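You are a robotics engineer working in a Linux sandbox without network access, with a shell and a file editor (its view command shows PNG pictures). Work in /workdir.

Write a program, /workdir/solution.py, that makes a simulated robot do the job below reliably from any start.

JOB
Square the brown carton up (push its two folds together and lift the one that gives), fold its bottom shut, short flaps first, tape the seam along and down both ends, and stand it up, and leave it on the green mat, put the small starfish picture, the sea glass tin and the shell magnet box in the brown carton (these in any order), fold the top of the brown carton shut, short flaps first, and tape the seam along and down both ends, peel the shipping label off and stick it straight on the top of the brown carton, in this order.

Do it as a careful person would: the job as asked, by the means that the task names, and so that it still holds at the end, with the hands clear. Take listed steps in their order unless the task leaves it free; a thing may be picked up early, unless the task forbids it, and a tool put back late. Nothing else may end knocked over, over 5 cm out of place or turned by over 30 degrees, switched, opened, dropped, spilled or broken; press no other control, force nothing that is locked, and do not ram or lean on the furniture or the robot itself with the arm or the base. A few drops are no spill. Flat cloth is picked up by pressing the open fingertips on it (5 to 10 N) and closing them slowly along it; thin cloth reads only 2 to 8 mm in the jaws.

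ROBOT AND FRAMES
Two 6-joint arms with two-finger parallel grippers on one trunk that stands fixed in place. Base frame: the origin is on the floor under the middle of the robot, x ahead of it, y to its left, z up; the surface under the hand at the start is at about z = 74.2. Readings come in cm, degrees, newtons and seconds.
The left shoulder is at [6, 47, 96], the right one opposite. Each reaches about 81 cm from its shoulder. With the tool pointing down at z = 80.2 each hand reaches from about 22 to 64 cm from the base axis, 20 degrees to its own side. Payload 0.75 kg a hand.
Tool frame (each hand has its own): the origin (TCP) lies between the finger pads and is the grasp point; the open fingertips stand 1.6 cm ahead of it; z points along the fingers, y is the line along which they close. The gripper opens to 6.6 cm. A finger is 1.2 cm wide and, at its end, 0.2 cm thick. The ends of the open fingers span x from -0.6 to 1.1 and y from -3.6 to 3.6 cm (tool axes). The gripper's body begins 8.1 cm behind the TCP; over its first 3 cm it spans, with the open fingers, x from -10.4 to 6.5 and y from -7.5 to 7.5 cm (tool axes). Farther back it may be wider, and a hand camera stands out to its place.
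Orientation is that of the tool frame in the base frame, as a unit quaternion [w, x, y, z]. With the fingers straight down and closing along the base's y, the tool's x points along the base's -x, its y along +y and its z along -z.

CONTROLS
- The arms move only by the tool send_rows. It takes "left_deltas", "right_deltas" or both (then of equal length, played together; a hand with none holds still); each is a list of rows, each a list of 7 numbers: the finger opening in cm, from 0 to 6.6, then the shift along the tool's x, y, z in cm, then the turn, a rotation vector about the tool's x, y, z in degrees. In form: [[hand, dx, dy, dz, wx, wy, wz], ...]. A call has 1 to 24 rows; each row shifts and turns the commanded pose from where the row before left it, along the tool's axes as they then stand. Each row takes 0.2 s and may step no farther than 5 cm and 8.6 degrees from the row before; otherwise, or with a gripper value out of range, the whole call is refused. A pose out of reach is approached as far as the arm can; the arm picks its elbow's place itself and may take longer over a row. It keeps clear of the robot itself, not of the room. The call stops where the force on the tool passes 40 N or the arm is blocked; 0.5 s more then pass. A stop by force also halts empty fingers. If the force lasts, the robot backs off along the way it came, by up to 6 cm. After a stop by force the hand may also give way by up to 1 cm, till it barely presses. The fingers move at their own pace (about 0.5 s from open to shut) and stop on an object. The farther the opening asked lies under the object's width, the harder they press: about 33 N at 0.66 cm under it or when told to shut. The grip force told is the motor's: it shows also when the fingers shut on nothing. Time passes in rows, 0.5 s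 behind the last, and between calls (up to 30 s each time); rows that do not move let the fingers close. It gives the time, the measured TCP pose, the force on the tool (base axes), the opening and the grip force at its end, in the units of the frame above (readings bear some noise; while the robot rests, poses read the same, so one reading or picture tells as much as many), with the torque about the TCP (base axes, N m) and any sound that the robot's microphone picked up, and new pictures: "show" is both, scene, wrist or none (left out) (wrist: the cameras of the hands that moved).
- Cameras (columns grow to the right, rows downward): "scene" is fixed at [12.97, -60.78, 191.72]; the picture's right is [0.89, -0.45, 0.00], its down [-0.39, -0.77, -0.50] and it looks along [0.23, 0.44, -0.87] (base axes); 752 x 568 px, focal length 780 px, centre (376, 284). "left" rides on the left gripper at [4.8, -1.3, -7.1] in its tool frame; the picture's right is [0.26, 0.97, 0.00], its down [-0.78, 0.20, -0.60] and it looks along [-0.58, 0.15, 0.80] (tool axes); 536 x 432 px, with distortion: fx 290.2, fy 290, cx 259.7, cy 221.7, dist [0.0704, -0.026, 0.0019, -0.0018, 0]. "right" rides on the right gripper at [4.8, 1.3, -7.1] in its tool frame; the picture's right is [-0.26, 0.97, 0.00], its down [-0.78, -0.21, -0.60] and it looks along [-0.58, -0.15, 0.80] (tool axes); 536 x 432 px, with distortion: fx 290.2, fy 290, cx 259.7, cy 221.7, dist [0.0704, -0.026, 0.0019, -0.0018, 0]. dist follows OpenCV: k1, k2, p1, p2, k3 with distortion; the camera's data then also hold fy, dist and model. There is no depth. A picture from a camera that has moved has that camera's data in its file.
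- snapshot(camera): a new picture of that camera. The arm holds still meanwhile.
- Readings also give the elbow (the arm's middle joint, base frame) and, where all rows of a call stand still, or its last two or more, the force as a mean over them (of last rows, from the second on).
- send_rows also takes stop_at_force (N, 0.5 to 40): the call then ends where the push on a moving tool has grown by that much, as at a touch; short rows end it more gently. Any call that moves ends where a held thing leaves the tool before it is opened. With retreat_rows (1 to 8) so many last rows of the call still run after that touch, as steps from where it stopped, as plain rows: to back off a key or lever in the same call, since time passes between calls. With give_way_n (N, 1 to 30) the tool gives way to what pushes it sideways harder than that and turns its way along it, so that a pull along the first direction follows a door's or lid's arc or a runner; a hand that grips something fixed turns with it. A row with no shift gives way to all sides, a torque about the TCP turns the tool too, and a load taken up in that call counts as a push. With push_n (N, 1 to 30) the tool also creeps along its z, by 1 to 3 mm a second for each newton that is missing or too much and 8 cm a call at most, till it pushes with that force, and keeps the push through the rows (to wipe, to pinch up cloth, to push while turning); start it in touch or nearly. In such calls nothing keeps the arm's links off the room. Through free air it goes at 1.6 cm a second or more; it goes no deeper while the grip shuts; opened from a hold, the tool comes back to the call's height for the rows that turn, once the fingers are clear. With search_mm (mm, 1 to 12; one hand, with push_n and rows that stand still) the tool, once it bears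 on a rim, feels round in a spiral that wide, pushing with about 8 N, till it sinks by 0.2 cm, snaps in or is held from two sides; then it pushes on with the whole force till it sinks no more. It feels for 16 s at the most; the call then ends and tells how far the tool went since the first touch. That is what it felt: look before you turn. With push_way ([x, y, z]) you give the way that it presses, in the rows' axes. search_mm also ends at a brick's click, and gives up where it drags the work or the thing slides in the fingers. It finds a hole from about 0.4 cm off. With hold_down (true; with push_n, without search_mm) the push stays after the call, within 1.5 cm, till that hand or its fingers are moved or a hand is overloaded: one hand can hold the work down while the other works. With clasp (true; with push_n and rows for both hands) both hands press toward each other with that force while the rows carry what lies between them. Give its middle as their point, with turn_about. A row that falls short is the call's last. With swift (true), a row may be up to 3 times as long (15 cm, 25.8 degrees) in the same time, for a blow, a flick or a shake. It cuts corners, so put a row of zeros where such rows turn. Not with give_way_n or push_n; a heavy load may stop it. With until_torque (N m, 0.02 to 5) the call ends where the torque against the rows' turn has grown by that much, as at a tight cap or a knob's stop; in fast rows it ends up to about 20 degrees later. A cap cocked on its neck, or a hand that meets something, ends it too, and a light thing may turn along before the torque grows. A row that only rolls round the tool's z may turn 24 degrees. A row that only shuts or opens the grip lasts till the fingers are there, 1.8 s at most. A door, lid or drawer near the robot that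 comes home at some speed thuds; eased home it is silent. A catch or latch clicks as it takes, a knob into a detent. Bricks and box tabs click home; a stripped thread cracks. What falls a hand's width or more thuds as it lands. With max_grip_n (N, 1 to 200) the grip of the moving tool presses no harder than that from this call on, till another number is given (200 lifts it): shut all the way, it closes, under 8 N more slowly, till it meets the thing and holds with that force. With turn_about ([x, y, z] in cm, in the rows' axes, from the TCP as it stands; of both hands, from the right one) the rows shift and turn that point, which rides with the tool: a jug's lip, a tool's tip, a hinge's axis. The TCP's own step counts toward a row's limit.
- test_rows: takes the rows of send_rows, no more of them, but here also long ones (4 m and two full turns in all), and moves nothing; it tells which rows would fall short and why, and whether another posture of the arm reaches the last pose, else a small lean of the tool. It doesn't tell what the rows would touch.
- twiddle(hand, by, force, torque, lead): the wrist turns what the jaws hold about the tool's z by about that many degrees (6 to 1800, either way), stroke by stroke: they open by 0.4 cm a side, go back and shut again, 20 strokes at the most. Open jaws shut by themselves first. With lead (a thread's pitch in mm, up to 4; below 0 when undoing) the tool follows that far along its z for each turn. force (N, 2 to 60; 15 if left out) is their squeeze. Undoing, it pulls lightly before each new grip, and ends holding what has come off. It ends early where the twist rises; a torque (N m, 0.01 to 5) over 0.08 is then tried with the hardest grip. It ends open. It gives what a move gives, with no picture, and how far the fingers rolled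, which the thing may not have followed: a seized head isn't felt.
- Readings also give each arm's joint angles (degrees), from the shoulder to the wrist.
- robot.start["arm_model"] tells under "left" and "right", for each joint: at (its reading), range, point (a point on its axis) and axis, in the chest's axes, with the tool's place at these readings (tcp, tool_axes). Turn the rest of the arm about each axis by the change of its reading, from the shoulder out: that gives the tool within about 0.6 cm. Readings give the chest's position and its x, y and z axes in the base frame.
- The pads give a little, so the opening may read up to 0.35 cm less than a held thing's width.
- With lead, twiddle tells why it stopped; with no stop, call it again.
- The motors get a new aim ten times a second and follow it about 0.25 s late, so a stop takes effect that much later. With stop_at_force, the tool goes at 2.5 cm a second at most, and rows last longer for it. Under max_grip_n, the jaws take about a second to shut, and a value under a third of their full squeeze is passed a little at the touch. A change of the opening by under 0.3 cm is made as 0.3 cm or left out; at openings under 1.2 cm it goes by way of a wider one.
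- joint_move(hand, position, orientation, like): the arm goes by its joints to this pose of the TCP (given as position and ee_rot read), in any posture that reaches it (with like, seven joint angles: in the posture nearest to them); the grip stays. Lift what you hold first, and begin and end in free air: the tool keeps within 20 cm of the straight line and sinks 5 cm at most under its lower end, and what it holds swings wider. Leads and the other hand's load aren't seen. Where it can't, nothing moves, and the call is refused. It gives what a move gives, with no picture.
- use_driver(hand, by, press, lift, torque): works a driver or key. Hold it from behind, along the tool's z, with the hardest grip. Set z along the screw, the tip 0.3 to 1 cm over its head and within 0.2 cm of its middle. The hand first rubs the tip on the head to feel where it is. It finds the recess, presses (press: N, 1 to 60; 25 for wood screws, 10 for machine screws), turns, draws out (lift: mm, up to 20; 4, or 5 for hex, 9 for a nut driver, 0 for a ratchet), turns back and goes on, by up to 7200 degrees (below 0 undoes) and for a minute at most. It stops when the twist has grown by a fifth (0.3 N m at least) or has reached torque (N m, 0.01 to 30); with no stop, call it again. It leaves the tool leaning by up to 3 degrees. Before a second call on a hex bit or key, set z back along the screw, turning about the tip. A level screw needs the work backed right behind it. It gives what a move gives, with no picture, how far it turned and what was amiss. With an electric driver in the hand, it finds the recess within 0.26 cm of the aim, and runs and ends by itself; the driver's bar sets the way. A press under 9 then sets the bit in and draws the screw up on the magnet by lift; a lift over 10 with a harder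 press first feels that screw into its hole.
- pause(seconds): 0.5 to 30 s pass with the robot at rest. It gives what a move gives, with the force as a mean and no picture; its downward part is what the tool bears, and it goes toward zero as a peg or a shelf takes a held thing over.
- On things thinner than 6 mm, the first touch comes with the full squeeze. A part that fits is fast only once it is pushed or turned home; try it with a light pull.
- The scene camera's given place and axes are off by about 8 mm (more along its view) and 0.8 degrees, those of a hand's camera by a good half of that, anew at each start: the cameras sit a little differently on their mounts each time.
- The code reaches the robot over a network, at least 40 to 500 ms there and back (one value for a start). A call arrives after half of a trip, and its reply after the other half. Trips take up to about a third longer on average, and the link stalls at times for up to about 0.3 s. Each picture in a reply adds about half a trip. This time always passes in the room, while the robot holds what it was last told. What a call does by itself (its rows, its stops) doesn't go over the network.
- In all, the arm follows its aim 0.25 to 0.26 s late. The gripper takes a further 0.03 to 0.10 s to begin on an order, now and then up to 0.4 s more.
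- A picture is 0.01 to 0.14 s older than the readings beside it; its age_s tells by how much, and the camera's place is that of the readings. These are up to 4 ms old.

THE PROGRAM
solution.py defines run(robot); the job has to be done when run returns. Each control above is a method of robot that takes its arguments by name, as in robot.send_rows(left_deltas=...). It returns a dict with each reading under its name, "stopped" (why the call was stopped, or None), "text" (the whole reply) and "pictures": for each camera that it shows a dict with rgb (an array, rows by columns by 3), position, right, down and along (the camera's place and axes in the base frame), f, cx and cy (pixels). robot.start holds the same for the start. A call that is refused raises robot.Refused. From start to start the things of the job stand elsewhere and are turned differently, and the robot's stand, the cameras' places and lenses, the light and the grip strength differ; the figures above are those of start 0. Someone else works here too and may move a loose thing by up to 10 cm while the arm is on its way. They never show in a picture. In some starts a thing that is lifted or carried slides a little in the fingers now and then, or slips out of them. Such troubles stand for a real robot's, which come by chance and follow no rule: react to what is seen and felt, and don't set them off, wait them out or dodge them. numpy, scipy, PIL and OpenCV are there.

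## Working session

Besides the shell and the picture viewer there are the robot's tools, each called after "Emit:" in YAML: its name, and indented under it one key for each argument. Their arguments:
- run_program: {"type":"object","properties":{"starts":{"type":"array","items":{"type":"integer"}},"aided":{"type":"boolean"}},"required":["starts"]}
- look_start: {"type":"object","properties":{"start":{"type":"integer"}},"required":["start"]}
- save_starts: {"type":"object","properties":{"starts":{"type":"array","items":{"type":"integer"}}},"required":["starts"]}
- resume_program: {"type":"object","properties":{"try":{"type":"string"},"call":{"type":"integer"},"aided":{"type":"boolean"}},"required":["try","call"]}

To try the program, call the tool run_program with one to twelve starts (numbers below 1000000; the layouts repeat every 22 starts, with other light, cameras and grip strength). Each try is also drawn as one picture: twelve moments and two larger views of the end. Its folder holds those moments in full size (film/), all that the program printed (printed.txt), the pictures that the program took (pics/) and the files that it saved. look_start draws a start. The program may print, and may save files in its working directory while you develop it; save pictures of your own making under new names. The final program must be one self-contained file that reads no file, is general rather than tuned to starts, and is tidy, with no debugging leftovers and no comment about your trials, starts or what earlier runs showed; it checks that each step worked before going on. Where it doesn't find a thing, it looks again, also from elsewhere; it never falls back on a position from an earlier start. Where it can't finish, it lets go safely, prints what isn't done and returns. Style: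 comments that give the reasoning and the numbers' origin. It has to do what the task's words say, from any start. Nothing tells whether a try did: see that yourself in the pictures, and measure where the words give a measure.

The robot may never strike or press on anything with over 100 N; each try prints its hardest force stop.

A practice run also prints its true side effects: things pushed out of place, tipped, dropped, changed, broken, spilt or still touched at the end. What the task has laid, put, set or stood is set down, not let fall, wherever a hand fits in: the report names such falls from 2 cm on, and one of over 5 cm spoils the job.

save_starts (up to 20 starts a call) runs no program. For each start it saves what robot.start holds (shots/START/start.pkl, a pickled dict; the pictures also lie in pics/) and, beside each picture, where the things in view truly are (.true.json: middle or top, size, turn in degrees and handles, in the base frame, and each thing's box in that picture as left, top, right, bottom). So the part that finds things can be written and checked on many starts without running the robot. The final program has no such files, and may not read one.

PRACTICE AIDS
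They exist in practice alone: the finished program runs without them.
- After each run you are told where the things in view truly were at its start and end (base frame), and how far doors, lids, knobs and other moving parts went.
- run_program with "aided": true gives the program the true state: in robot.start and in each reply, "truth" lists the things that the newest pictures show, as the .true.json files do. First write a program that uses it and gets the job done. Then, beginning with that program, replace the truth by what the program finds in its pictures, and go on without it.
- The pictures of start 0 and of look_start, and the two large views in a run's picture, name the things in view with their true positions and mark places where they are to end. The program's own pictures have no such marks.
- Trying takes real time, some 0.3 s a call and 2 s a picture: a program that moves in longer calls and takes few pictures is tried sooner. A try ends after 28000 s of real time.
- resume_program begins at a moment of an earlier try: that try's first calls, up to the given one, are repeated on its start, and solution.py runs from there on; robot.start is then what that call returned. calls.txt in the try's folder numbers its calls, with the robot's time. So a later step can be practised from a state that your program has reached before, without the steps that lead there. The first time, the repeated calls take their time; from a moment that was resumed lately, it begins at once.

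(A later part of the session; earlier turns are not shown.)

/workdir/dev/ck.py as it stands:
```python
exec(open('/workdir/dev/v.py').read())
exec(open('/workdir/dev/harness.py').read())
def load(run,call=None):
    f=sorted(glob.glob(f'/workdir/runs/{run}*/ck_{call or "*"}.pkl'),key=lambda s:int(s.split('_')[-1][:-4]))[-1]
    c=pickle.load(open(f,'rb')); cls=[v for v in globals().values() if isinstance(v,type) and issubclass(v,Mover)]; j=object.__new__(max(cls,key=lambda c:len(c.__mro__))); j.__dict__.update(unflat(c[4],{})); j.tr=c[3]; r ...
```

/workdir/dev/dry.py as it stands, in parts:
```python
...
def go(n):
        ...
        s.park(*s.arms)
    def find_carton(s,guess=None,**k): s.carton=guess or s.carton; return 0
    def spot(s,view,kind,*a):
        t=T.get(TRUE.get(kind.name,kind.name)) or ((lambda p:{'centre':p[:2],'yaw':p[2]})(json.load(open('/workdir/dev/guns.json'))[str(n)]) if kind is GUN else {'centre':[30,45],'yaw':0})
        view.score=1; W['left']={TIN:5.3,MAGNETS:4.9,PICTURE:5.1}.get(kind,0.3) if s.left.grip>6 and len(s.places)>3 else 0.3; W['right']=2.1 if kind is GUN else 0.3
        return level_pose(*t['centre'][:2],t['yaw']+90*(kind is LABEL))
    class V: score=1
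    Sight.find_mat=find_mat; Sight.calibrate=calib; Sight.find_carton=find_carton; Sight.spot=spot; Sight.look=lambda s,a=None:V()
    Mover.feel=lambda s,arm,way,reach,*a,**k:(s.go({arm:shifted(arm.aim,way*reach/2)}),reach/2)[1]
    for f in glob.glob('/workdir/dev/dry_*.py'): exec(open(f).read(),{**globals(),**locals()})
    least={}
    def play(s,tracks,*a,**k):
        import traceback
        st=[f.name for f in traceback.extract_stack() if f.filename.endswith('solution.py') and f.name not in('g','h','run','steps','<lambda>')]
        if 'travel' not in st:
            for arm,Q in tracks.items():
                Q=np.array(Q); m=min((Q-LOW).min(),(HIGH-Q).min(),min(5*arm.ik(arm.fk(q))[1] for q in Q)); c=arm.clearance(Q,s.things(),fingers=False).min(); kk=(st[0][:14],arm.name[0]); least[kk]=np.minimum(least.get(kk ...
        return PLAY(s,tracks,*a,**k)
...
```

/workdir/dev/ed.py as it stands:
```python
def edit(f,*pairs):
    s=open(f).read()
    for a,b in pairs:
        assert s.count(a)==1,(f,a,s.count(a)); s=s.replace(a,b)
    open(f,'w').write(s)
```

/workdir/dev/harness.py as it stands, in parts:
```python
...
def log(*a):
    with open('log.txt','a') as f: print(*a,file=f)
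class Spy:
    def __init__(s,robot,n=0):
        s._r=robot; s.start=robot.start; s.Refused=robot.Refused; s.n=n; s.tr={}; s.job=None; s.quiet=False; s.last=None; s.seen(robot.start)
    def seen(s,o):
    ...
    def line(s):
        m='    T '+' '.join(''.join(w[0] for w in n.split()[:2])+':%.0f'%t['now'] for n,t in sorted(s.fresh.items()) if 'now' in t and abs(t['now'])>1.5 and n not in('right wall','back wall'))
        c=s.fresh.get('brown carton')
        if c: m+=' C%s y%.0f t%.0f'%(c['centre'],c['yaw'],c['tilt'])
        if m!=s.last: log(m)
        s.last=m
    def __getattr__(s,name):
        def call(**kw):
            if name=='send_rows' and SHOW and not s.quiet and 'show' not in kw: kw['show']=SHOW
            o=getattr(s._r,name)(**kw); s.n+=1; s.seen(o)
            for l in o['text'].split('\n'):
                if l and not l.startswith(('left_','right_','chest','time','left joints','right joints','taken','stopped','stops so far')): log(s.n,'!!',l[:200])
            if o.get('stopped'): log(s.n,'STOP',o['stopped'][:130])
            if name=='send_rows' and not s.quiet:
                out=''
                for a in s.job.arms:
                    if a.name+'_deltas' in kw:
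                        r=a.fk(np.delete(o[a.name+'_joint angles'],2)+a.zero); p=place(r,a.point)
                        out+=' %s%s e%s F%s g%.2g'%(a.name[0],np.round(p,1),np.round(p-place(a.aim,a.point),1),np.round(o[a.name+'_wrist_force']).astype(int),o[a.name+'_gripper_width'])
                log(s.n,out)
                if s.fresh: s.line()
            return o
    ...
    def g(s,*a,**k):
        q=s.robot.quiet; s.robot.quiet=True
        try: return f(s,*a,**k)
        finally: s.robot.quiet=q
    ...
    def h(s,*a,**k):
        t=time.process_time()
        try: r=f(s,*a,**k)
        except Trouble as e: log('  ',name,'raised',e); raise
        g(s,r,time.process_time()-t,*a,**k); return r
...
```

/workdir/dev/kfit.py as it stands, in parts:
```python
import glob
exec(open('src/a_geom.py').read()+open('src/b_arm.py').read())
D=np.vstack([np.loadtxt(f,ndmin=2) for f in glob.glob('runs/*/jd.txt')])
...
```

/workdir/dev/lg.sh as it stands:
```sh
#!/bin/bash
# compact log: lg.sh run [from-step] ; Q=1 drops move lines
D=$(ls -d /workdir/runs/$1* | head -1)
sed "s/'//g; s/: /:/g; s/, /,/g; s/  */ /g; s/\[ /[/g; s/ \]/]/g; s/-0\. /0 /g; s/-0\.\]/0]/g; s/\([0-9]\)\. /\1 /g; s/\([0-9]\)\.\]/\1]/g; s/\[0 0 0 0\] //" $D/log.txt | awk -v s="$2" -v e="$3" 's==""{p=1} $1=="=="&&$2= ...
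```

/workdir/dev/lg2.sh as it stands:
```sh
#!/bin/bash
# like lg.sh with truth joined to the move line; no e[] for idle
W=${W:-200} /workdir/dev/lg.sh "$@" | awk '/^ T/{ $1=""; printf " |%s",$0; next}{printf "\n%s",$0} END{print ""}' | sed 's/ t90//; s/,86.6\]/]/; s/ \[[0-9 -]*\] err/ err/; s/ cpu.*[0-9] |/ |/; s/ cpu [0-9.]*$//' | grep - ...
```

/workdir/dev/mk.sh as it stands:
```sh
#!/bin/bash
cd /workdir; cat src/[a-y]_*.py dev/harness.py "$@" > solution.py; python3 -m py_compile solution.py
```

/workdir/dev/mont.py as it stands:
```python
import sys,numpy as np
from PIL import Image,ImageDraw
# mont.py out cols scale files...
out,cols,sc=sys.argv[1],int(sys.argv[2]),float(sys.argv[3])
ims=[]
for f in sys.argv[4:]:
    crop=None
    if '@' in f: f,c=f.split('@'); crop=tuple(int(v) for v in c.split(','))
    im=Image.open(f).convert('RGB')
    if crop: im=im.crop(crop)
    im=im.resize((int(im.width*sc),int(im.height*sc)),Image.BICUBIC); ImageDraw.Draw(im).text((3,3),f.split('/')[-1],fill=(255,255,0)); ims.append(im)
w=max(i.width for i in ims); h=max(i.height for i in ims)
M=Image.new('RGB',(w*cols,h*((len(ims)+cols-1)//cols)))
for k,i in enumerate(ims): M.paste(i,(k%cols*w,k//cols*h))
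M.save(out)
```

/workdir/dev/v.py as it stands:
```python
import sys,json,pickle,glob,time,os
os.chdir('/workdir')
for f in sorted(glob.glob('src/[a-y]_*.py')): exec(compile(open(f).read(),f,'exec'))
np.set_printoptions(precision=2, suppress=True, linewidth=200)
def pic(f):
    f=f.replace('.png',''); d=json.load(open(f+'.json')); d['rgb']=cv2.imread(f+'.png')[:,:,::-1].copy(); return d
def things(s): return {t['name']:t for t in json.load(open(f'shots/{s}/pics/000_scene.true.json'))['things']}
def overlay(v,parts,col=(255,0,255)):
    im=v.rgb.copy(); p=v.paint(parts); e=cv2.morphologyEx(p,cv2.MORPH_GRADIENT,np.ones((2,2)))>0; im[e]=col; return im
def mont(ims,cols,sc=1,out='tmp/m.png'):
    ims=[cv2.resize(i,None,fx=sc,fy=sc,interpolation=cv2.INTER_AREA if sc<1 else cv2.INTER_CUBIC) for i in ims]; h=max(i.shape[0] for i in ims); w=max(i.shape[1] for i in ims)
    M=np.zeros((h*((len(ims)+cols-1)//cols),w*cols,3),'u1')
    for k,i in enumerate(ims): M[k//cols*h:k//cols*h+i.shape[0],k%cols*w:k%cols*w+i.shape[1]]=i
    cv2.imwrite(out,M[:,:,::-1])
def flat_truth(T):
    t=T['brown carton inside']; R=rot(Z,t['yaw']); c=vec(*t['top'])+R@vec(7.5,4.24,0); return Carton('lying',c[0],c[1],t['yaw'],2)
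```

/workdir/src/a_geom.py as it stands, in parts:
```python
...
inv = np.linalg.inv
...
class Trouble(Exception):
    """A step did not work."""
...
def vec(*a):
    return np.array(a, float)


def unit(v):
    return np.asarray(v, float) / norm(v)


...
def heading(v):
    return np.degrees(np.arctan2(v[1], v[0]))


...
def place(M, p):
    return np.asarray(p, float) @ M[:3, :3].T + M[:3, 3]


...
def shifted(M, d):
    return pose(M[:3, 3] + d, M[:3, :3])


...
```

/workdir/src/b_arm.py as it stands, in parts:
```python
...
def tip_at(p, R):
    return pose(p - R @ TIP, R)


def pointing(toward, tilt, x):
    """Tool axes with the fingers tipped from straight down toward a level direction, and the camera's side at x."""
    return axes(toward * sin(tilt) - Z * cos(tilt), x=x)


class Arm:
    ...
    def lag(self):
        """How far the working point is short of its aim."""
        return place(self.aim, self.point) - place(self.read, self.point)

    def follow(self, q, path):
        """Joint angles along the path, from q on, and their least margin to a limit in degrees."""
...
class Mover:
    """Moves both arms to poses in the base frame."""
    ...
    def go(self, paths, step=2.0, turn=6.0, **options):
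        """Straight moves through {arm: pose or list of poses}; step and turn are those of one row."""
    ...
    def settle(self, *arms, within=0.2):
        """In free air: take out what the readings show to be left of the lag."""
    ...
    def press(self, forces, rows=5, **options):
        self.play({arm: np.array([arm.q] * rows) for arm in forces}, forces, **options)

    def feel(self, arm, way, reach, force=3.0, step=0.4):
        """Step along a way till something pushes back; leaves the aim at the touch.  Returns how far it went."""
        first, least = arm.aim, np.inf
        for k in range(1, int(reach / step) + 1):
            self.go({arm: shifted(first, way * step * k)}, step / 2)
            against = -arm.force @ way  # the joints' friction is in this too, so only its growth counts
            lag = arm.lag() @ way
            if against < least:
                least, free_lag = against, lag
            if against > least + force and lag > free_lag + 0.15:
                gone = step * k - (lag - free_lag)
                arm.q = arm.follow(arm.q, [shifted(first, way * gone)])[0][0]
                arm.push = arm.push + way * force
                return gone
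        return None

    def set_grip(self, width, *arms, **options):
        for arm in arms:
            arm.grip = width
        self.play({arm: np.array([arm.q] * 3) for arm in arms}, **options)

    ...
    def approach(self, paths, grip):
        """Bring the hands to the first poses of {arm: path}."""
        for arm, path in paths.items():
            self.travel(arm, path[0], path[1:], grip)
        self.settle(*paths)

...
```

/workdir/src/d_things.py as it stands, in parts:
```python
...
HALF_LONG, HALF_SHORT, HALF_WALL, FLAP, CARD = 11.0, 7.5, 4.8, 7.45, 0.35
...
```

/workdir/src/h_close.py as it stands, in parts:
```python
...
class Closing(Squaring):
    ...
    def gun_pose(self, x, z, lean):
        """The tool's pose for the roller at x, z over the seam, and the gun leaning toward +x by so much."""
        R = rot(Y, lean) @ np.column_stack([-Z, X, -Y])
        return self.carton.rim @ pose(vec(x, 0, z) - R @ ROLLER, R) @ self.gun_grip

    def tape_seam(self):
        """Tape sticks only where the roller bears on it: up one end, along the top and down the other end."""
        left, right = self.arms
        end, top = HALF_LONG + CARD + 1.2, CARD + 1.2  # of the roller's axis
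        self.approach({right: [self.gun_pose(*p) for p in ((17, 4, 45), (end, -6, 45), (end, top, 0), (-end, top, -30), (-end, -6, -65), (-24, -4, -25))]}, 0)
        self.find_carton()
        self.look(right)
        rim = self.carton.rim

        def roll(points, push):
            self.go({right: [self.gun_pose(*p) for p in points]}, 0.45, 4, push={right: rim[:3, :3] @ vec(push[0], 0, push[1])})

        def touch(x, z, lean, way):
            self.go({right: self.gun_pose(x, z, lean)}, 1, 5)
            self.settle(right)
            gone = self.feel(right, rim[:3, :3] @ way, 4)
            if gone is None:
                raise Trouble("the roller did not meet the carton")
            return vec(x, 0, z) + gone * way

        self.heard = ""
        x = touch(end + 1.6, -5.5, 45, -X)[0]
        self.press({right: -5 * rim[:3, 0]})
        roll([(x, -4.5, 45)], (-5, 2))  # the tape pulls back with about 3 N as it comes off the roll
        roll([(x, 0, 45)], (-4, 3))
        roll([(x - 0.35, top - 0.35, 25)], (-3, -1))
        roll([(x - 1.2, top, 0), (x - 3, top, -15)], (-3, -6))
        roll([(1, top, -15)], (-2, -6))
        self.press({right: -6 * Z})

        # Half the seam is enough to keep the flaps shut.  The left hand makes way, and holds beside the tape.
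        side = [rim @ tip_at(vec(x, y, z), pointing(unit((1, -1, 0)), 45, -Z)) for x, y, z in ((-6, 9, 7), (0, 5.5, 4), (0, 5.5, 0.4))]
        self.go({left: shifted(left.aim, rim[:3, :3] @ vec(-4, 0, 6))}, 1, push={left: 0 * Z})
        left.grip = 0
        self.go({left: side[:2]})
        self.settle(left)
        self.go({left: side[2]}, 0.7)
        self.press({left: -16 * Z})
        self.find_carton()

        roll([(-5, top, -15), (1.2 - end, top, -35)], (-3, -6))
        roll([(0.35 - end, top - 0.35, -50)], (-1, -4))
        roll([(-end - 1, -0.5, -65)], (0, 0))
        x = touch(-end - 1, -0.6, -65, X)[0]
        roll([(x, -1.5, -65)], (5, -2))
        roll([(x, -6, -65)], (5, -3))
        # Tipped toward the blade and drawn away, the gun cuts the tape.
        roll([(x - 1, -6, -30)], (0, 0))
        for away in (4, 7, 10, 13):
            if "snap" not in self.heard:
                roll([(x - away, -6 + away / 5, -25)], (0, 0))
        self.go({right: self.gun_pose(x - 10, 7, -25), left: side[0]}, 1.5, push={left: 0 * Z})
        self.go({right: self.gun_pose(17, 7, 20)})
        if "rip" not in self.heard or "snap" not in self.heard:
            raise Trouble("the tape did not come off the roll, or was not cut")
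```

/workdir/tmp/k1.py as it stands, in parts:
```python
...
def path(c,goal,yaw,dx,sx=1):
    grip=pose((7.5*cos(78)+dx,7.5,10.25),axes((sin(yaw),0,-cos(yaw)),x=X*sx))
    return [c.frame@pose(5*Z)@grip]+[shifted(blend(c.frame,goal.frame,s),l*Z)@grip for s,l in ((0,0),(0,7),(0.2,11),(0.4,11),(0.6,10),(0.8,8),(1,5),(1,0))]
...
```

Emit:
resume_program:
  try: "050_start15"
  call: 245
  aided: true

```text
start 15: the program ran to its end; ended at 655 s after 52 calls; force stops 0; side effects: order carton back bottom is still touched; order gun is still touched; picture: runs/051_start15/film.png
truly, at the start (base frame, cm): brown carton middle [44.1, -5.3, 74.4], turned -108.0 degrees; green mat top [47.8, -6.5, 74.2], turned -90.0 degrees; small starfish picture middle [44.9, 22.7, 75.6], turned -11.0 degrees; brown carton inside top [40.1, -4.0, 82.0], turned -108.0 degrees; sea glass tin middle [34.0, 24.7, 75.8], turned -68.0 degrees; shell magnet box middle [43.9, 32.1, 75.6], turned 165.0 degrees; shipping label middle [58.0, 25.9, 81.5], turned -56.0 degrees; brown carton front bottom flap middle [35.9, -2.6, 74.4], turned to 0.0 degrees (shut 90.0, open 0.0); brown carton left bottom flap middle [37.3, 0.6, 75.0], turned to 0.0 degrees (shut 90.0, open 0.0); brown carton back bottom flap middle [31.3, -16.9, 75.3], turned to 0.0 degrees (shut 90.0, open 0.0); brown carton left wall middle [45.2, -1.9, 75.0], turned to 2.0 degrees (shut 90.0, open 0.0); brown carton back wall middle [39.5, -19.5, 75.3], turned to 178.0 degrees (shut 90.0, open 0.0); brown carton front top flap middle [52.3, -7.9, 74.4], turned to 0.0 degrees (shut 90.0, open 0.0); brown carton left top flap middle [53.0, -4.4, 75.0], turned to 0.0 degrees (shut 90.0, open 0.0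); brown carton back top flap middle [47.7, -22.2, 75.3], turned to 0.0 degrees (shut 90.0, open 0.0); label feeder middle [60.1, 27.3, 77.7], turned -56.0 degrees
truly, at the end (base frame, cm): brown carton middle [37.8, -8.5, 86.6], turned -48.0 degrees; small starfish picture middle [44.9, 22.7, 75.6], turned -11.0 degrees; sea glass tin middle [34.0, 24.7, 75.8], turned -68.0 degrees; shell magnet box middle [43.9, 32.1, 75.6], turned 165.0 degrees; shipping label middle [58.0, 25.9, 81.5], turned -56.0 degrees; brown carton back bottom flap middle [46.5, -0.9, 91.4], turned to 90.3 degrees (shut 90.0, open 0.0); brown carton back wall middle [49.4, 1.7, 86.6], turned to 90.8 degrees (shut 90.0, open 0.0); blue tape gun middle [30.5, 10.4, 101.6], turned -45.0 degrees; brown carton left bottom flap middle [38.6, 2.0, 91.0], turned to 90.0 degrees (shut 90.0, open 0.0); brown carton right bottom flap middle [48.6, -8.8, 91.0], turned to 90.0 degrees (shut 90.0, open 0.0); brown carton front bottom flap middle [40.7, -5.9, 91.4], turned to 90.2 degrees (shut 90.0, open 0.0); brown carton left wall middle [36.1, 4.9, 86.6], turned to 89.2 degrees (shut 90.0, open 0.0); brown carton back top flap middle [49.4, 1.7, 78.0], turned to -0.3 degrees (shut 90.0, open 0.0); brown carton left top flap middle [36.1, 4.9, 78.3], turned to 0.0 degrees (shut 90.0, open 0.0); label feeder middle [60.1, 27.3, 77.7], turned -56.0 degrees; carton leaflet middle [79.5, -8.7, 87.3], turned -96.0 degrees
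truly, parts that move: brown carton front bottom flap turns from 90 (shut) to 0 (open) degrees: 0 at the start, -5.2 to 90.3 on the way, 90.2 at the end; brown carton left bottom flap turns from 90 (shut) to 0 (open) degrees: 0 at the start, -1.7 to 142.8 on the way, 90 at the end; brown carton back bottom flap turns from 90 (shut) to 0 (open) degrees: 0 at the start, -5 to 90.3 on the way, 90.3 at the end; brown carton left wall turns from 90 (shut) to 0 (open) degrees: 2 at the start, 2 to 101.2 on the way, 89.2 at the end; brown carton back wall turns from 90 (shut) to 0 (open) degrees: 178 at the start, 78.8 to 178 on the way, 90.8 at the end; brown carton front top flap turns from 90 (shut) to 0 (open) degrees: 0 at the start, -0.6 to 3.3 on the way, 1 at the end; brown carton left top flap turns from 90 (shut) to 0 (open) degrees: 0 at the start, 0 to 0 on the way, 0 at the end; brown carton back top flap turns from 90 (shut) to 0 (open) degrees: 0 at the start, -2.3 to 1.6 on the way, -0.3 at the end
```

```bash
cd /workdir; dev/lg2.sh 051 | tail -62
```

```text
resumed /workdir/runs/050_start15/ck_245.pkl tape 0.0
== tape call 245 t 548
 carton [43.8 -4.1] turn -48.8 skew 90 err [0.2 -0.1] turn -0.8 skew 1 agree 0.98 misfit 944 | bb:90 bt:-2 fb:90 lw:89 rb:90 C[37.9,-9.0] y-48
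259 r[52.9 -14.6 86.6] e[-0.3 0.2 0.7] F[1 0 -3] g2.2
262 r[53.1 -14.7 85.6] e[0.3 -0.2 -0.3] F[4 0 -5] g2.2
263 r[52.9 -14.5 85.3] e[0.3 -0.3 -0.6] F[3 0 -5] g2.2
264 r[52.6 -14.1 85.2] e[0.3 -0.2 -0.7] F[5 0 -6] g2.2
265 r[52.4 -14.1 85.1] e[0.4 -0.5 -0.8] F[4 -1 -6] g2.2
266 r[52.5 -14.1 85.2] e[0.7 -0.8 -0.7] F[6 -2 -6] g2.2
267 r[52.2 -14 85] e[0 -0.3 -0.9] F[3 -4 -6] g2.2
268 r[52.1 -13.9 86.1] e[-0.1 -0.1 -0.8] F[3 -4 -7] g2.2
269 !! heard:rip
269 r[52.3 -13.7 91] e[0.1 0 -0.4] F[3 -3 -7] g2.2
270 r[52 -13.5 91.7] e[0.1 -0.1 -0.9] F[5 0 -6] g2.2
271 r[51.5 -13.3 91.4] e[0.2 -0.6 -1.5] F[7 -1 -4] g2.2
272 r[50.5 -12.6 91.1] e[0.3 -1.2 -1.9] F[7 -1 -4] g2.3
273 !! heard:rip,rip
273 r[44.4 -4.7 92.8] e[-0.1 0.2 -0.1] F[-1 -4 3] g2.6
274 r[44.5 -4.8 92.8] e[0.1 0.1 -0.1] F[0 -2 2] g2.6
275 l[36.5 4.7 97.7] e[0.1 0 -0.1] F[2 -3 -1] g6.6 | bb:90 fb:90 lw:89 rb:90 C[37.7,-8.6] y-48
276 l[48.1 -0.4 95.8] e[0.1 0.1 0.4] F[-5 4 0] g2.2 | bb:90 fb:90 lw:89 rb:90 C[37.8,-8.6] y-48
278 l[48 -0.7 92] e[0 -0.2 0.2] F[1 -1 3] g0
279 l[47.8 -0.8 92] e[-0.1 -0.3 0.2] F[4 -3 20] g0 | bb:90 fb:90 lw:89 rb:90 C[37.8,-8.5] y-48
 carton [43.8 -3.8] turn -47.1 skew 90 err [0.2 -0.3] turn 0.9 skew 1 agree 0.97 misfit 2093 | bb:90 fb:90 lb:90 lw:89 C[37.8,-8.5] y-48
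282 !! heard:rip,rip,rip
282 r[39.2 1.1 92.8] e[0.1 0 0] F[-1 -4 3] g2.5
283 !! heard:rip,rip
283 r[35.2 5 92] e[-0.8 0.5 -1] F[-1 -5 -1] g2.5
284 !! heard:rip
284 r[35.2 5.2 91.8] e[-0.2 0.1 -0.8] F[0 -5 -1] g2.3
285 r[34.9 6 91.2] e[0.3 0 0.3] F[0 -5 -1] g2.3
286 r[34.8 6.1 91.2] e[0.3 0.1 0.4] F[0 -5 -1] g2.3
287 !! heard:rip
288 r[34.7 5.9 91.2] e[-0.1 0.2 0.4] F[0 7 -2] g2.3
289 r[35.2 5.5 91.2] e[0.2 0 0.4] F[0 6 -1] g2.3
290 r[35.4 5.2 91.2] e[0.1 0 0.4] F[0 6 -1] g2.3
291 r[35.8 4.9 91.2] e[0.2 0 0.4] F[0 6 -1] g2.3
292 !! heard:rip
292 r[35.9 4.6 91.2] e[0.1 0 0.4] F[0 6 0] g2.3
293 r[36.2 4.3 91.2] e[0.1 0 0.4] F[0 6 0] g2.3
294 r[36.6 3.9 91.2] e[0.2 -0.1 0.4] F[0 6 -1] g2.3
295 r[36.7 3.6 91.3] e[0.1 0 0.5] F[0 6 -1] g2.3
296 !! heard:rip
296 r[37 3.3 91.2] e[0.1 -0.1 0.4] F[-1 4 0] g2.3
297 r[37.3 3.1 91.2] e[0.1 0 0.4] F[0 5 -1] g2.3
 File "solution.py",line 1400,in tape_seam
 x = touch(-end - 1,-0.6,-65,X)[0]
 File "solution.py",line 1374,in touch
 raise Trouble("the roller did not meet the carton")
<run_path>.Trouble:the roller did not meet the carton
```

```bash
cd /workdir; ls runs/051_start15/pics | tr '\n' ' '; ls runs/051_start15/film; dev/lg2.sh 050 tape back | head -50
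```

```text
302_scene.json 302_scene.png 304_right.json 304_right.png 328_scene.json 328_scene.png 00_423s.png
01_446s.png
02_470s.png
03_502s.png
04_528s.png
05_557s.png
06_557s.png
07_569s.png
08_603s.png
09_622s.png
10_655s.png
11_655s.png

== tape call 245 t 548
 carton [43.8 -4.1] turn -48.9 skew 90 err [0.2 -0.2] turn -0.9 skew 1 agree 0.98 misfit 863 | bb:90 bt:-2 fb:90 ft:3 lb:90 lw:89 rb:90 C[37.9,-8.9] y-48
259 r[52.7 -14.5 86.1] e[-0.4 0.3 0.2] F[1 0 -2] g2.2 | bb:90 bt:-2 fb:90 lb:90 lw:89 rb:90 C[37.9,-9.0] y-48
262 r[53.1 -14.9 85.7] e[0.3 -0.4 -0.2] F[4 1 -5] g2.2
263 r[52.8 -14.5 85.5] e[0.3 -0.3 -0.4] F[4 1 -6] g2.2
264 r[52.6 -14.2 85.4] e[0.3 -0.3 -0.5] F[4 0 -6] g2.2
265 r[52.5 -13.9 85.3] e[0.4 -0.3 -0.6] F[4 1 -7] g2.2
266 r[52.1 -13.7 85.3] e[0.3 -0.5 -0.6] F[4 0 -7] g2.2
267 r[52.2 -13.7 85.2] e[0.7 -0.7 -0.7] F[6 -1 -6] g2.2
268 r[52 -13.7 85.1] e[0.2 -0.4 -0.8] F[3 -3 -5] g2.2
269 r[51.9 -13.7 86] e[0.1 -0.4 -0.9] F[3 -4 -8] g2.2
270 !! heard:rip,rip
270 r[52.1 -13.4 91.2] e[0.3 -0.1 -0.2] F[3 -4 -6] g2.2
271 r[51.9 -13.4 91.8] e[0.3 -0.4 -0.8] F[6 -2 -5] g2.2
272 !! heard:rip,rip
272 r[51.5 -13.2 91.7] e[0.6 -1 -1.2] F[6 -2 -3] g2.2
273 !! heard:rip
273 r[50.4 -12 92.3] e[0.5 -1 -0.7] F[6 -2 -1] g2.3
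274 !! heard:rip,rip
274 r[44.3 -4.8 92.8] e[-0.1 0 -0.1] F[-1 -4 2] g2.3
275 r[44.7 -5 92.9] e[0.2 -0.1 -0.1] F[0 -2 1] g2.3
276 l[36.4 4.7 97.8] e[-0.1 0.1 0] F[2 -4 0] g6.6 | bb:90 fb:90 lb:90 lw:89 rb:90 C[37.4,-8.2] y-47
277 l[48.1 -0.7 95.8] e[0.2 -0.2 0.4] F[-3 3 0] g1.6
279 l[47.8 -0.4 92] e[-0.2 0.1 0.2] F[1 2 4] g0
280 l[47.7 -0.5 92] e[-0.2 0 0.2] F[3 -2 22] g0
 carton [43.3 -3.4] turn -47.0 skew 90 err [0.3 -0.3] turn 0.0 skew 1 agree 0.98 misfit 1968 | bb:90 fb:90 ft:2 lb:90 lw:89 C[37.4,-8.2] y-47
283 !! heard:rip,rip,rip
283 r[39.1 1.2 92.9] e[0.1 0.1 0.2] F[0 -3 3] g2.2 | bb:90 fb:90 lb:90 lw:89 C[37.5,-8.2] y-47
284 !! heard:rip,rip,rip
284 r[34.2 5.7 91.5] e[-1.4 0.8 -1.4] F[-2 -5 -3] g2.2 | bb:90 fb:90 lb:90 lw:89 C[37.5,-8.1] y-47
285 r[34.3 5.9 91.2] e[-0.7 0.4 -1.4] F[-1 -5 -4] g2.2 | bb:90 fb:90 lb:90 lw:89 C[37.6,-8.1] y-47
286 r[34.2 6.2 90.6] e[0.1 -0.2 -0.3] F[0 -6 -4] g2.2
287 r[34.2 6.3 90.4] e[0.1 -0.2 -0.4] F[0 -6 -4] g2.2
290 r[34.2 6 89.9] e[-0.1 -0.2 -0.9] F[0 7 -5] g2.2
291 r[34.3 6 89.9] e[-0.4 0.1 -0.9] F[-1 8 -5] g2.2
292 r[34.3 5.9 90] e[-0.6 0.4 -0.8] F[-1 8 -5] g2.2
293 r[34.3 5.9 90] e[-0.9 0.6 -0.8] F[-2 10 -5] g2.2
294 !! heard:rip
294 r[34.4 5.8 89.6] e[0 -0.3 -0.3] F[-3 2 -2] g2.2
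295 r[34.5 5.8 85] e[0.1 -0.3 -0.4] F[-3 3 -2] g2.2
296 r[33.5 6.8 84.6] e[-0.3 0.1 -0.7] F[0 5 -5] g2.2
297 r[33.4 6.9 84.9] e[-0.3 0.1 -0.5] F[0 6 -4] g2.2
298 r[31.5 8.7 85.5] e[-0.2 -0.3 -0.7] F[0 -2 -5] g2.2
299 r[29.6 11 86.7] e[-0.1 -0.2 -0.1] F[0 -4 -3] g2.2
300 !! heard:snap
300 r[27.4 13.2 87.3] e[-0.2 -0.3 -0.1] F[0 -5 -5] g2.2
301 l[46.3 6.4 98] e[-0.3 0 -0.4] F[4 -4 0] g0 r[26.1 14.7 99.2] e[-0.2 -0.3 -0.2] F[0 -6 -6] g2.2 | bb:90 fb:90 lb:90 lw:89 C[37.4,-6.6] y-46
== back call 301 t 669
```

View /workdir/runs/051_start15/film.png

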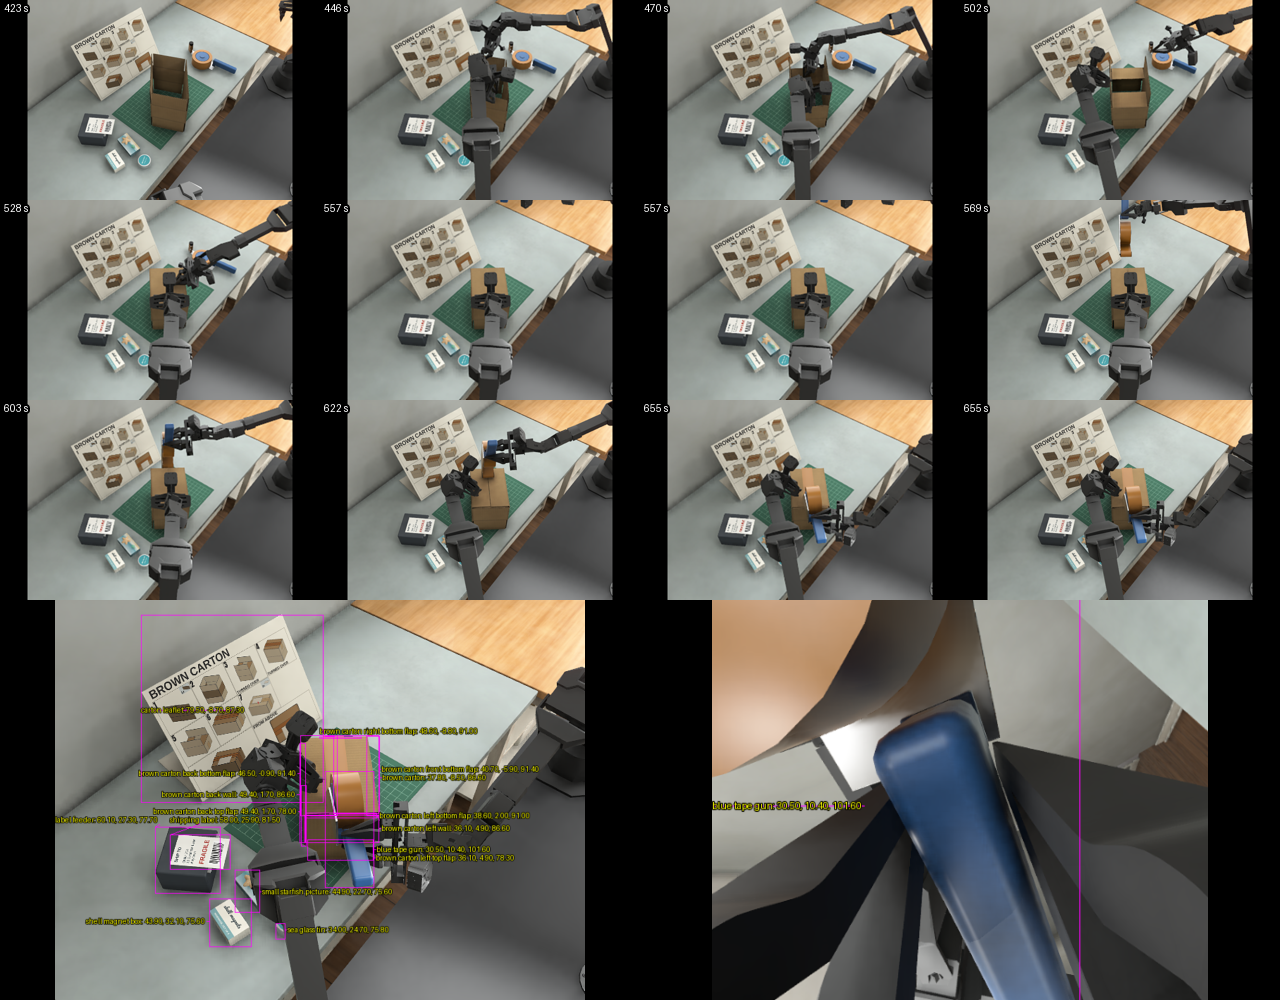

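```bash
cd /workdir; python3 dev/mont.py tmp/m.png 3 0.8 runs/051_start15/pics/304_right.png runs/051_start15/film.png@712,600,1208,1000 runs/051_start15/film/11_655s.png@250,150,650,500; tail -3 runs/051_start15/calls.txt | cut -c1-400; ls runs/050_start15/pics | grep right | tr '\n' ' '
```

```text
295 652.5 s send_rows
296 653.7 s send_rows
297 655.1 s send_rows
281_right.json 281_right.png 300_right.json 300_right.png 
```

View /workdir/tmp/m.png

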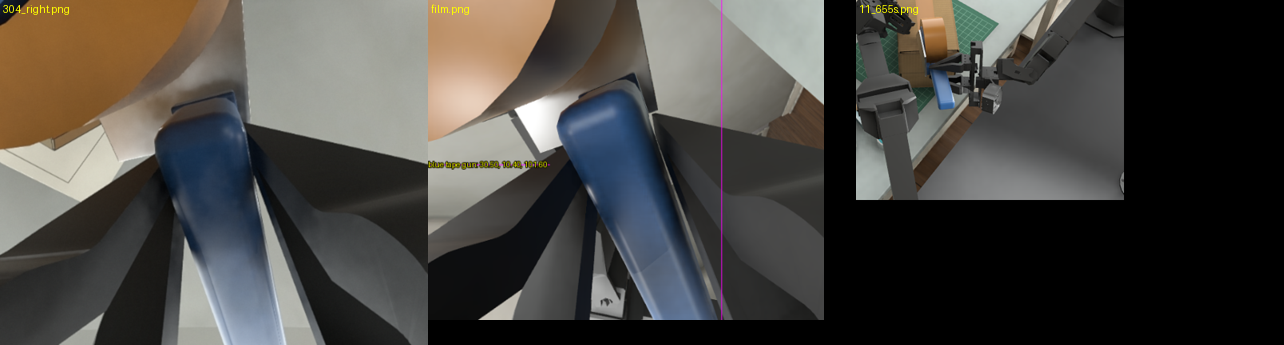

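```bash
cd /workdir; cat > /tmp/e.py <<'E'
import sys; sys.path.insert(0,'dev')
from ed import edit
s=open('src/b_arm.py').read()
a=s.index('    def feel('); b=s.index('    def set_grip(')
s=s[:a]+'''    def bear_on(self, arm, force):
        """Press with a force on something near the aim, and set the aim on it.  False if nothing is there.

        The forces read are mostly friction, but a hand that meets nothing yields to its own push by 3 mm a newton.
        """
        way = unit(force)
        for _ in range(4):
            self.press({arm: force})
            beyond = -arm.lag() @ way
            arm.q = arm.follow(arm.q, [shifted(arm.aim, way * beyond)])[0][0]
            if beyond < 0.35:
                return True
        return False

'''+s[b:]
open('src/b_arm.py','w').write(s)
s=open('src/h_close.py').read()
a=s.index('    def tape_seam(')
s=s[:a]+'''    def tape_seam(self):
        """Tape sticks only where the roller bears on it: up one end, along the top and down the other end.

        About 1 N m twists the gun in the fingers, so it leans the way that the roller is pushed.
        """
        left, right = self.arms
        end, top = HALF_LONG + CARD + 1.2, CARD / 2 + 1.2  # of the roller's axis
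        way = ((17, 4, 45), (end, -6, 48), (end, 0, 60), (0, top, 15), (-end, top, -30), (-end, -6, -65), (-24, -4, -25))
        self.approach({right: [self.gun_pose(*p) for p in way]}, 0)
        self.find_carton()

        def roll(points, push, step=0.45):
            push = self.carton.rim[:3, :3] @ vec(push[0], 0, push[1])
            self.go({right: [self.gun_pose(*p) for p in points]}, step, 4, push={right: push})

        def find_wall(force):
            if not self.bear_on(right, force * self.carton.rim[:3, 0]):
                raise Trouble("the roller did not meet the carton")
            return place(inv(self.carton.rim) @ right.aim, right.point)[0]

        def height():
            return place(inv(self.carton.rim) @ right.read, right.point)[2]

        self.heard = ""
        roll([(end + 2, -5.3, 48)], (0, 0), 1)
        self.settle(right)
        roll([(end + 0.5, -5.3, 48)], (-2, 0))
        x = find_wall(-4.5)
        roll([(x, -4.5, 50)], (-4.5, 2))  # the tape pulls back with about 3 N as it comes off the roll
        roll([(x, 0, 60)], (-4.5, 3))
        for rise in (0, 0.5, 1, 1.5):
            if height() < top - 0.4:
                roll([(x - 0.2, top + rise, 50)], (-3, 3))
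        roll([(x - 1.4, top + rise / 2, 35)], (-3, -1))
        roll([(x - 2.5, top, 20)], (-3, -6))
        roll([(0, top, 15)], (-3, -6))
        self.press({right: -6 * Z})

        # Half the seam is enough to keep the flaps shut.  The left hand makes way, and holds beside the tape.
        rim = self.carton.rim
        side = [rim @ tip_at(vec(x, y, z), pointing(unit((1, -1, 0)), 45, -Z)) for x, y, z in ((-6, 9, 7), (0, 5.5, 4), (0, 5.5, 0.4))]
        self.go({left: shifted(left.aim, rim[:3, :3] @ vec(-4, 0, 6))}, 1, push={left: 0 * Z})
        left.grip = 0
        self.go({left: side[:2]})
        self.settle(left)
        self.go({left: side[2]}, 0.7)
        self.press({left: -16 * Z})
        self.find_carton()

        roll([(-5, top, 10), (1.7 - end, top, -15)], (-3, -6))
        for beyond in (0, 0.5, 1, 1.5):
            if height() > top - 0.6:
                roll([(0.3 - end - beyond, top - 0.5, -40)], (-1, -4))
        roll([(-end, 0, -60)], (2, -3))
        roll([(-end, -1.5, -65)], (4, -2))
        x = find_wall(5)
        roll([(x, -6, -65)], (5, -2))
        # Tipped toward the blade and drawn away, the gun cuts the tape.
        roll([(x - 1, -6, -30)], (0, 0))
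        for away in (4, 7, 10, 13):
            if "snap" not in self.heard:
                roll([(x - away, -6 + away / 5, -25)], (0, 0))
        self.go({right: self.gun_pose(x - 10, 7, -25), left: side[0]}, 1.5, push={left: 0 * Z})
        self.go({right: self.gun_pose(17, 7, 20)})
        if "rip" not in self.heard or "snap" not in self.heard:
            raise Trouble("the tape did not come off the roll, or was not cut")


'''
open('src/h_close.py','w').write(s)
edit('dev/harness.py',("""        if m!=s.last: log(m)""","""        g=s.fresh.get('blue tape gun'); j=s.job
        if g and j and j.right.weight and g.get('handles'):
            G=inv(j.gun_grip@inv(s.rd)); h=g['handles'][0]; h=h['at'] if isinstance(h,dict) else h
            a,b=place(inv(G),vec(*g['centre']))-(0,0,76.9),place(inv(G),vec(*h))-(0,0,76.9); d=a-b
            m+=' G[%.1f %.1f %.1f] tw%.0f,%.0f'%(*a,heading(d)-heading((9.38,1.66)),heading((d[0],d[2])))
        if m!=s.last: log(m)"""),
("p=place(r,a.point)\n","p=place(r,a.point); s.rd=r if a.name=='right' else s.rd\n"),
("s.job=None;","s.job=None; s.rd=np.eye(4);"))
edit('dev/dry.py',("    Mover.feel=lambda s,arm,way,reach,*a,**k:(s.go({arm:shifted(arm.aim,way*reach/2)}),reach/2)[1]\n",""))
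E
python3 /tmp/e.py; python3 - <<'E'
import json,glob
for f in glob.glob('/workdir/shots/0/pics/*.true.json'):
    for t in json.load(open(f))['things']:
        if 'gun' in t['name'] or 'label' in t['name']: print(t)
E
```

```text
{'name': 'shipping label', 'centre': [62.9, 25.7, 81.5], 'size': [7.6, 11.4, 0.0], 'yaw': -67.0, 'tilt': 0, 'foot_top_z': [81.4, 81.6], 'box': [371, 77, 442, 131]}
{'name': 'shipping label', 'centre': [62.9, 25.7, 81.5], 'size': [7.6, 11.4, 0.0], 'yaw': -67.0, 'tilt': 0, 'foot_top_z': [81.4, 81.6]}
{'name': 'shipping label', 'centre': [62.9, 25.7, 81.5], 'size': [7.6, 11.4, 0.0], 'yaw': -67.0, 'tilt': 0, 'foot_top_z': [81.4, 81.6], 'box': [202, 255, 264, 314]}
```

```bash
cd /workdir; python3 - <<'E'
exec(open('dev/ck.py').read())
j=load('050',301)
print(j.tr['blue tape gun']); print(list(j.tr))
E
```

```text
{'name': 'blue tape gun', 'centre': [25.2, 15.8, 113.8], 'size': [30.7, 12.5, 5.8], 'yaw': -49.0, 'tilt': 89, 'foot_top_z': [97.2, 130.4], 'handles': [[21.6, 19.9, 121.7]]}
['brown carton', 'green mat', 'small starfish picture', 'inside', 'sea glass tin', 'shell magnet box', 'shipping label', 'front bottom flap', 'left bottom flap', 'back bottom flap', 'left wall', 'back wall', 'front top flap', 'left top flap', 'back top flap', 'label feeder', 'blue tape gun', 'carton leaflet', 'right top flap', 'right wall', 'right bottom flap']
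```

```bash
cd /workdir; dev/mk.sh dev/y1.py; timeout 200 python3 dev/dry.py 2>&1 | tail -3
```

```text
(no output)
```

Emit:
resume_program:
  try: "050_start15"
  call: 245
  aided: true

```text
start 15: the program ran to its end; ended at 743 s after 77 calls; force stops 0; side effects: none; picture: runs/052_start15/film.png
truly, at the start (base frame, cm): brown carton middle [44.1, -5.3, 74.4], turned -108.0 degrees; green mat top [47.8, -6.5, 74.2], turned -90.0 degrees; small starfish picture middle [44.9, 22.7, 75.6], turned -11.0 degrees; brown carton inside top [40.1, -4.0, 82.0], turned -108.0 degrees; sea glass tin middle [34.0, 24.7, 75.8], turned -68.0 degrees; shell magnet box middle [43.9, 32.1, 75.6], turned 165.0 degrees; shipping label middle [58.0, 25.9, 81.5], turned -56.0 degrees; brown carton front bottom flap middle [35.9, -2.6, 74.4], turned to 0.0 degrees (shut 90.0, open 0.0); brown carton left bottom flap middle [37.3, 0.6, 75.0], turned to 0.0 degrees (shut 90.0, open 0.0); brown carton back bottom flap middle [31.3, -16.9, 75.3], turned to 0.0 degrees (shut 90.0, open 0.0); brown carton left wall middle [45.2, -1.9, 75.0], turned to 2.0 degrees (shut 90.0, open 0.0); brown carton back wall middle [39.5, -19.5, 75.3], turned to 178.0 degrees (shut 90.0, open 0.0); brown carton front top flap middle [52.3, -7.9, 74.4], turned to 0.0 degrees (shut 90.0, open 0.0); brown carton left top flap middle [53.0, -4.4, 75.0], turned to 0.0 degrees (shut 90.0, open 0.0); brown carton back top flap middle [47.7, -22.2, 75.3], turned to 0.0 degrees (shut 90.0, open 0.0); label feeder middle [60.1, 27.3, 77.7], turned -56.0 degrees
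truly, at the end (base frame, cm): brown carton middle [38.3, -6.5, 86.6], turned -42.0 degrees; small starfish picture middle [44.9, 22.7, 75.6], turned -11.0 degrees; brown carton inside top [43.4, -0.8, 90.8], turned -42.0 degrees; sea glass tin middle [34.0, 24.7, 75.8], turned -68.0 degrees; shell magnet box middle [43.9, 32.1, 75.6], turned 165.0 degrees; shipping label middle [58.0, 25.9, 81.5], turned -56.0 degrees; brown carton left bottom flap middle [38.0, 4.1, 91.0], turned to 90.0 degrees (shut 90.0, open 0.0); brown carton back bottom flap middle [46.1, 2.0, 91.4], turned to 90.3 degrees (shut 90.0, open 0.0); brown carton front bottom flap middle [40.8, -3.6, 91.4], turned to 90.2 degrees (shut 90.0, open 0.0); brown carton left wall middle [35.2, 6.7, 86.6], turned to 89.2 degrees (shut 90.0, open 0.0); brown carton back wall middle [48.7, 4.8, 86.6], turned to 90.8 degrees (shut 90.0, open 0.0); brown carton left top flap middle [35.2, 6.7, 78.4], turned to 0.0 degrees (shut 90.0, open 0.0); brown carton back top flap middle [48.7, 4.8, 78.0], turned to 0.9 degrees (shut 90.0, open 0.0); brown carton front top flap middle [38.3, -6.5, 78.0], turned to 0.1 degrees (shut 90.0, open 0.0); label feeder middle [60.1, 27.3, 77.7], turned -56.0 degrees; carton leaflet middle [79.5, -8.7, 87.3], turned -96.0 degrees
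truly, parts that move: brown carton front bottom flap turns from 90 (shut) to 0 (open) degrees: 0 at the start, 0 to 90.3 on the way, 90.2 at the end; brown carton left bottom flap turns from 90 (shut) to 0 (open) degrees: 0 at the start, 0 to 90.1 on the way, 90 at the end; brown carton back bottom flap turns from 90 (shut) to 0 (open) degrees: 0 at the start, 0 to 90.3 on the way, 90.3 at the end; brown carton left wall turns from 90 (shut) to 0 (open) degrees: 2 at the start, 2 to 89.3 on the way, 89.2 at the end; brown carton back wall turns from 90 (shut) to 0 (open) degrees: 178 at the start, 90.7 to 178 on the way, 90.8 at the end; brown carton front top flap turns from 90 (shut) to 0 (open) degrees: 0 at the start, 0 to 0.1 on the way, 0.1 at the end; brown carton left top flap turns from 90 (shut) to 0 (open) degrees: 0 at the start, 0 to 0 on the way, 0 at the end; brown carton back top flap turns from 90 (shut) to 0 (open) degrees: 0 at the start, -2.6 to 0.9 on the way, 0.9 at the end
```

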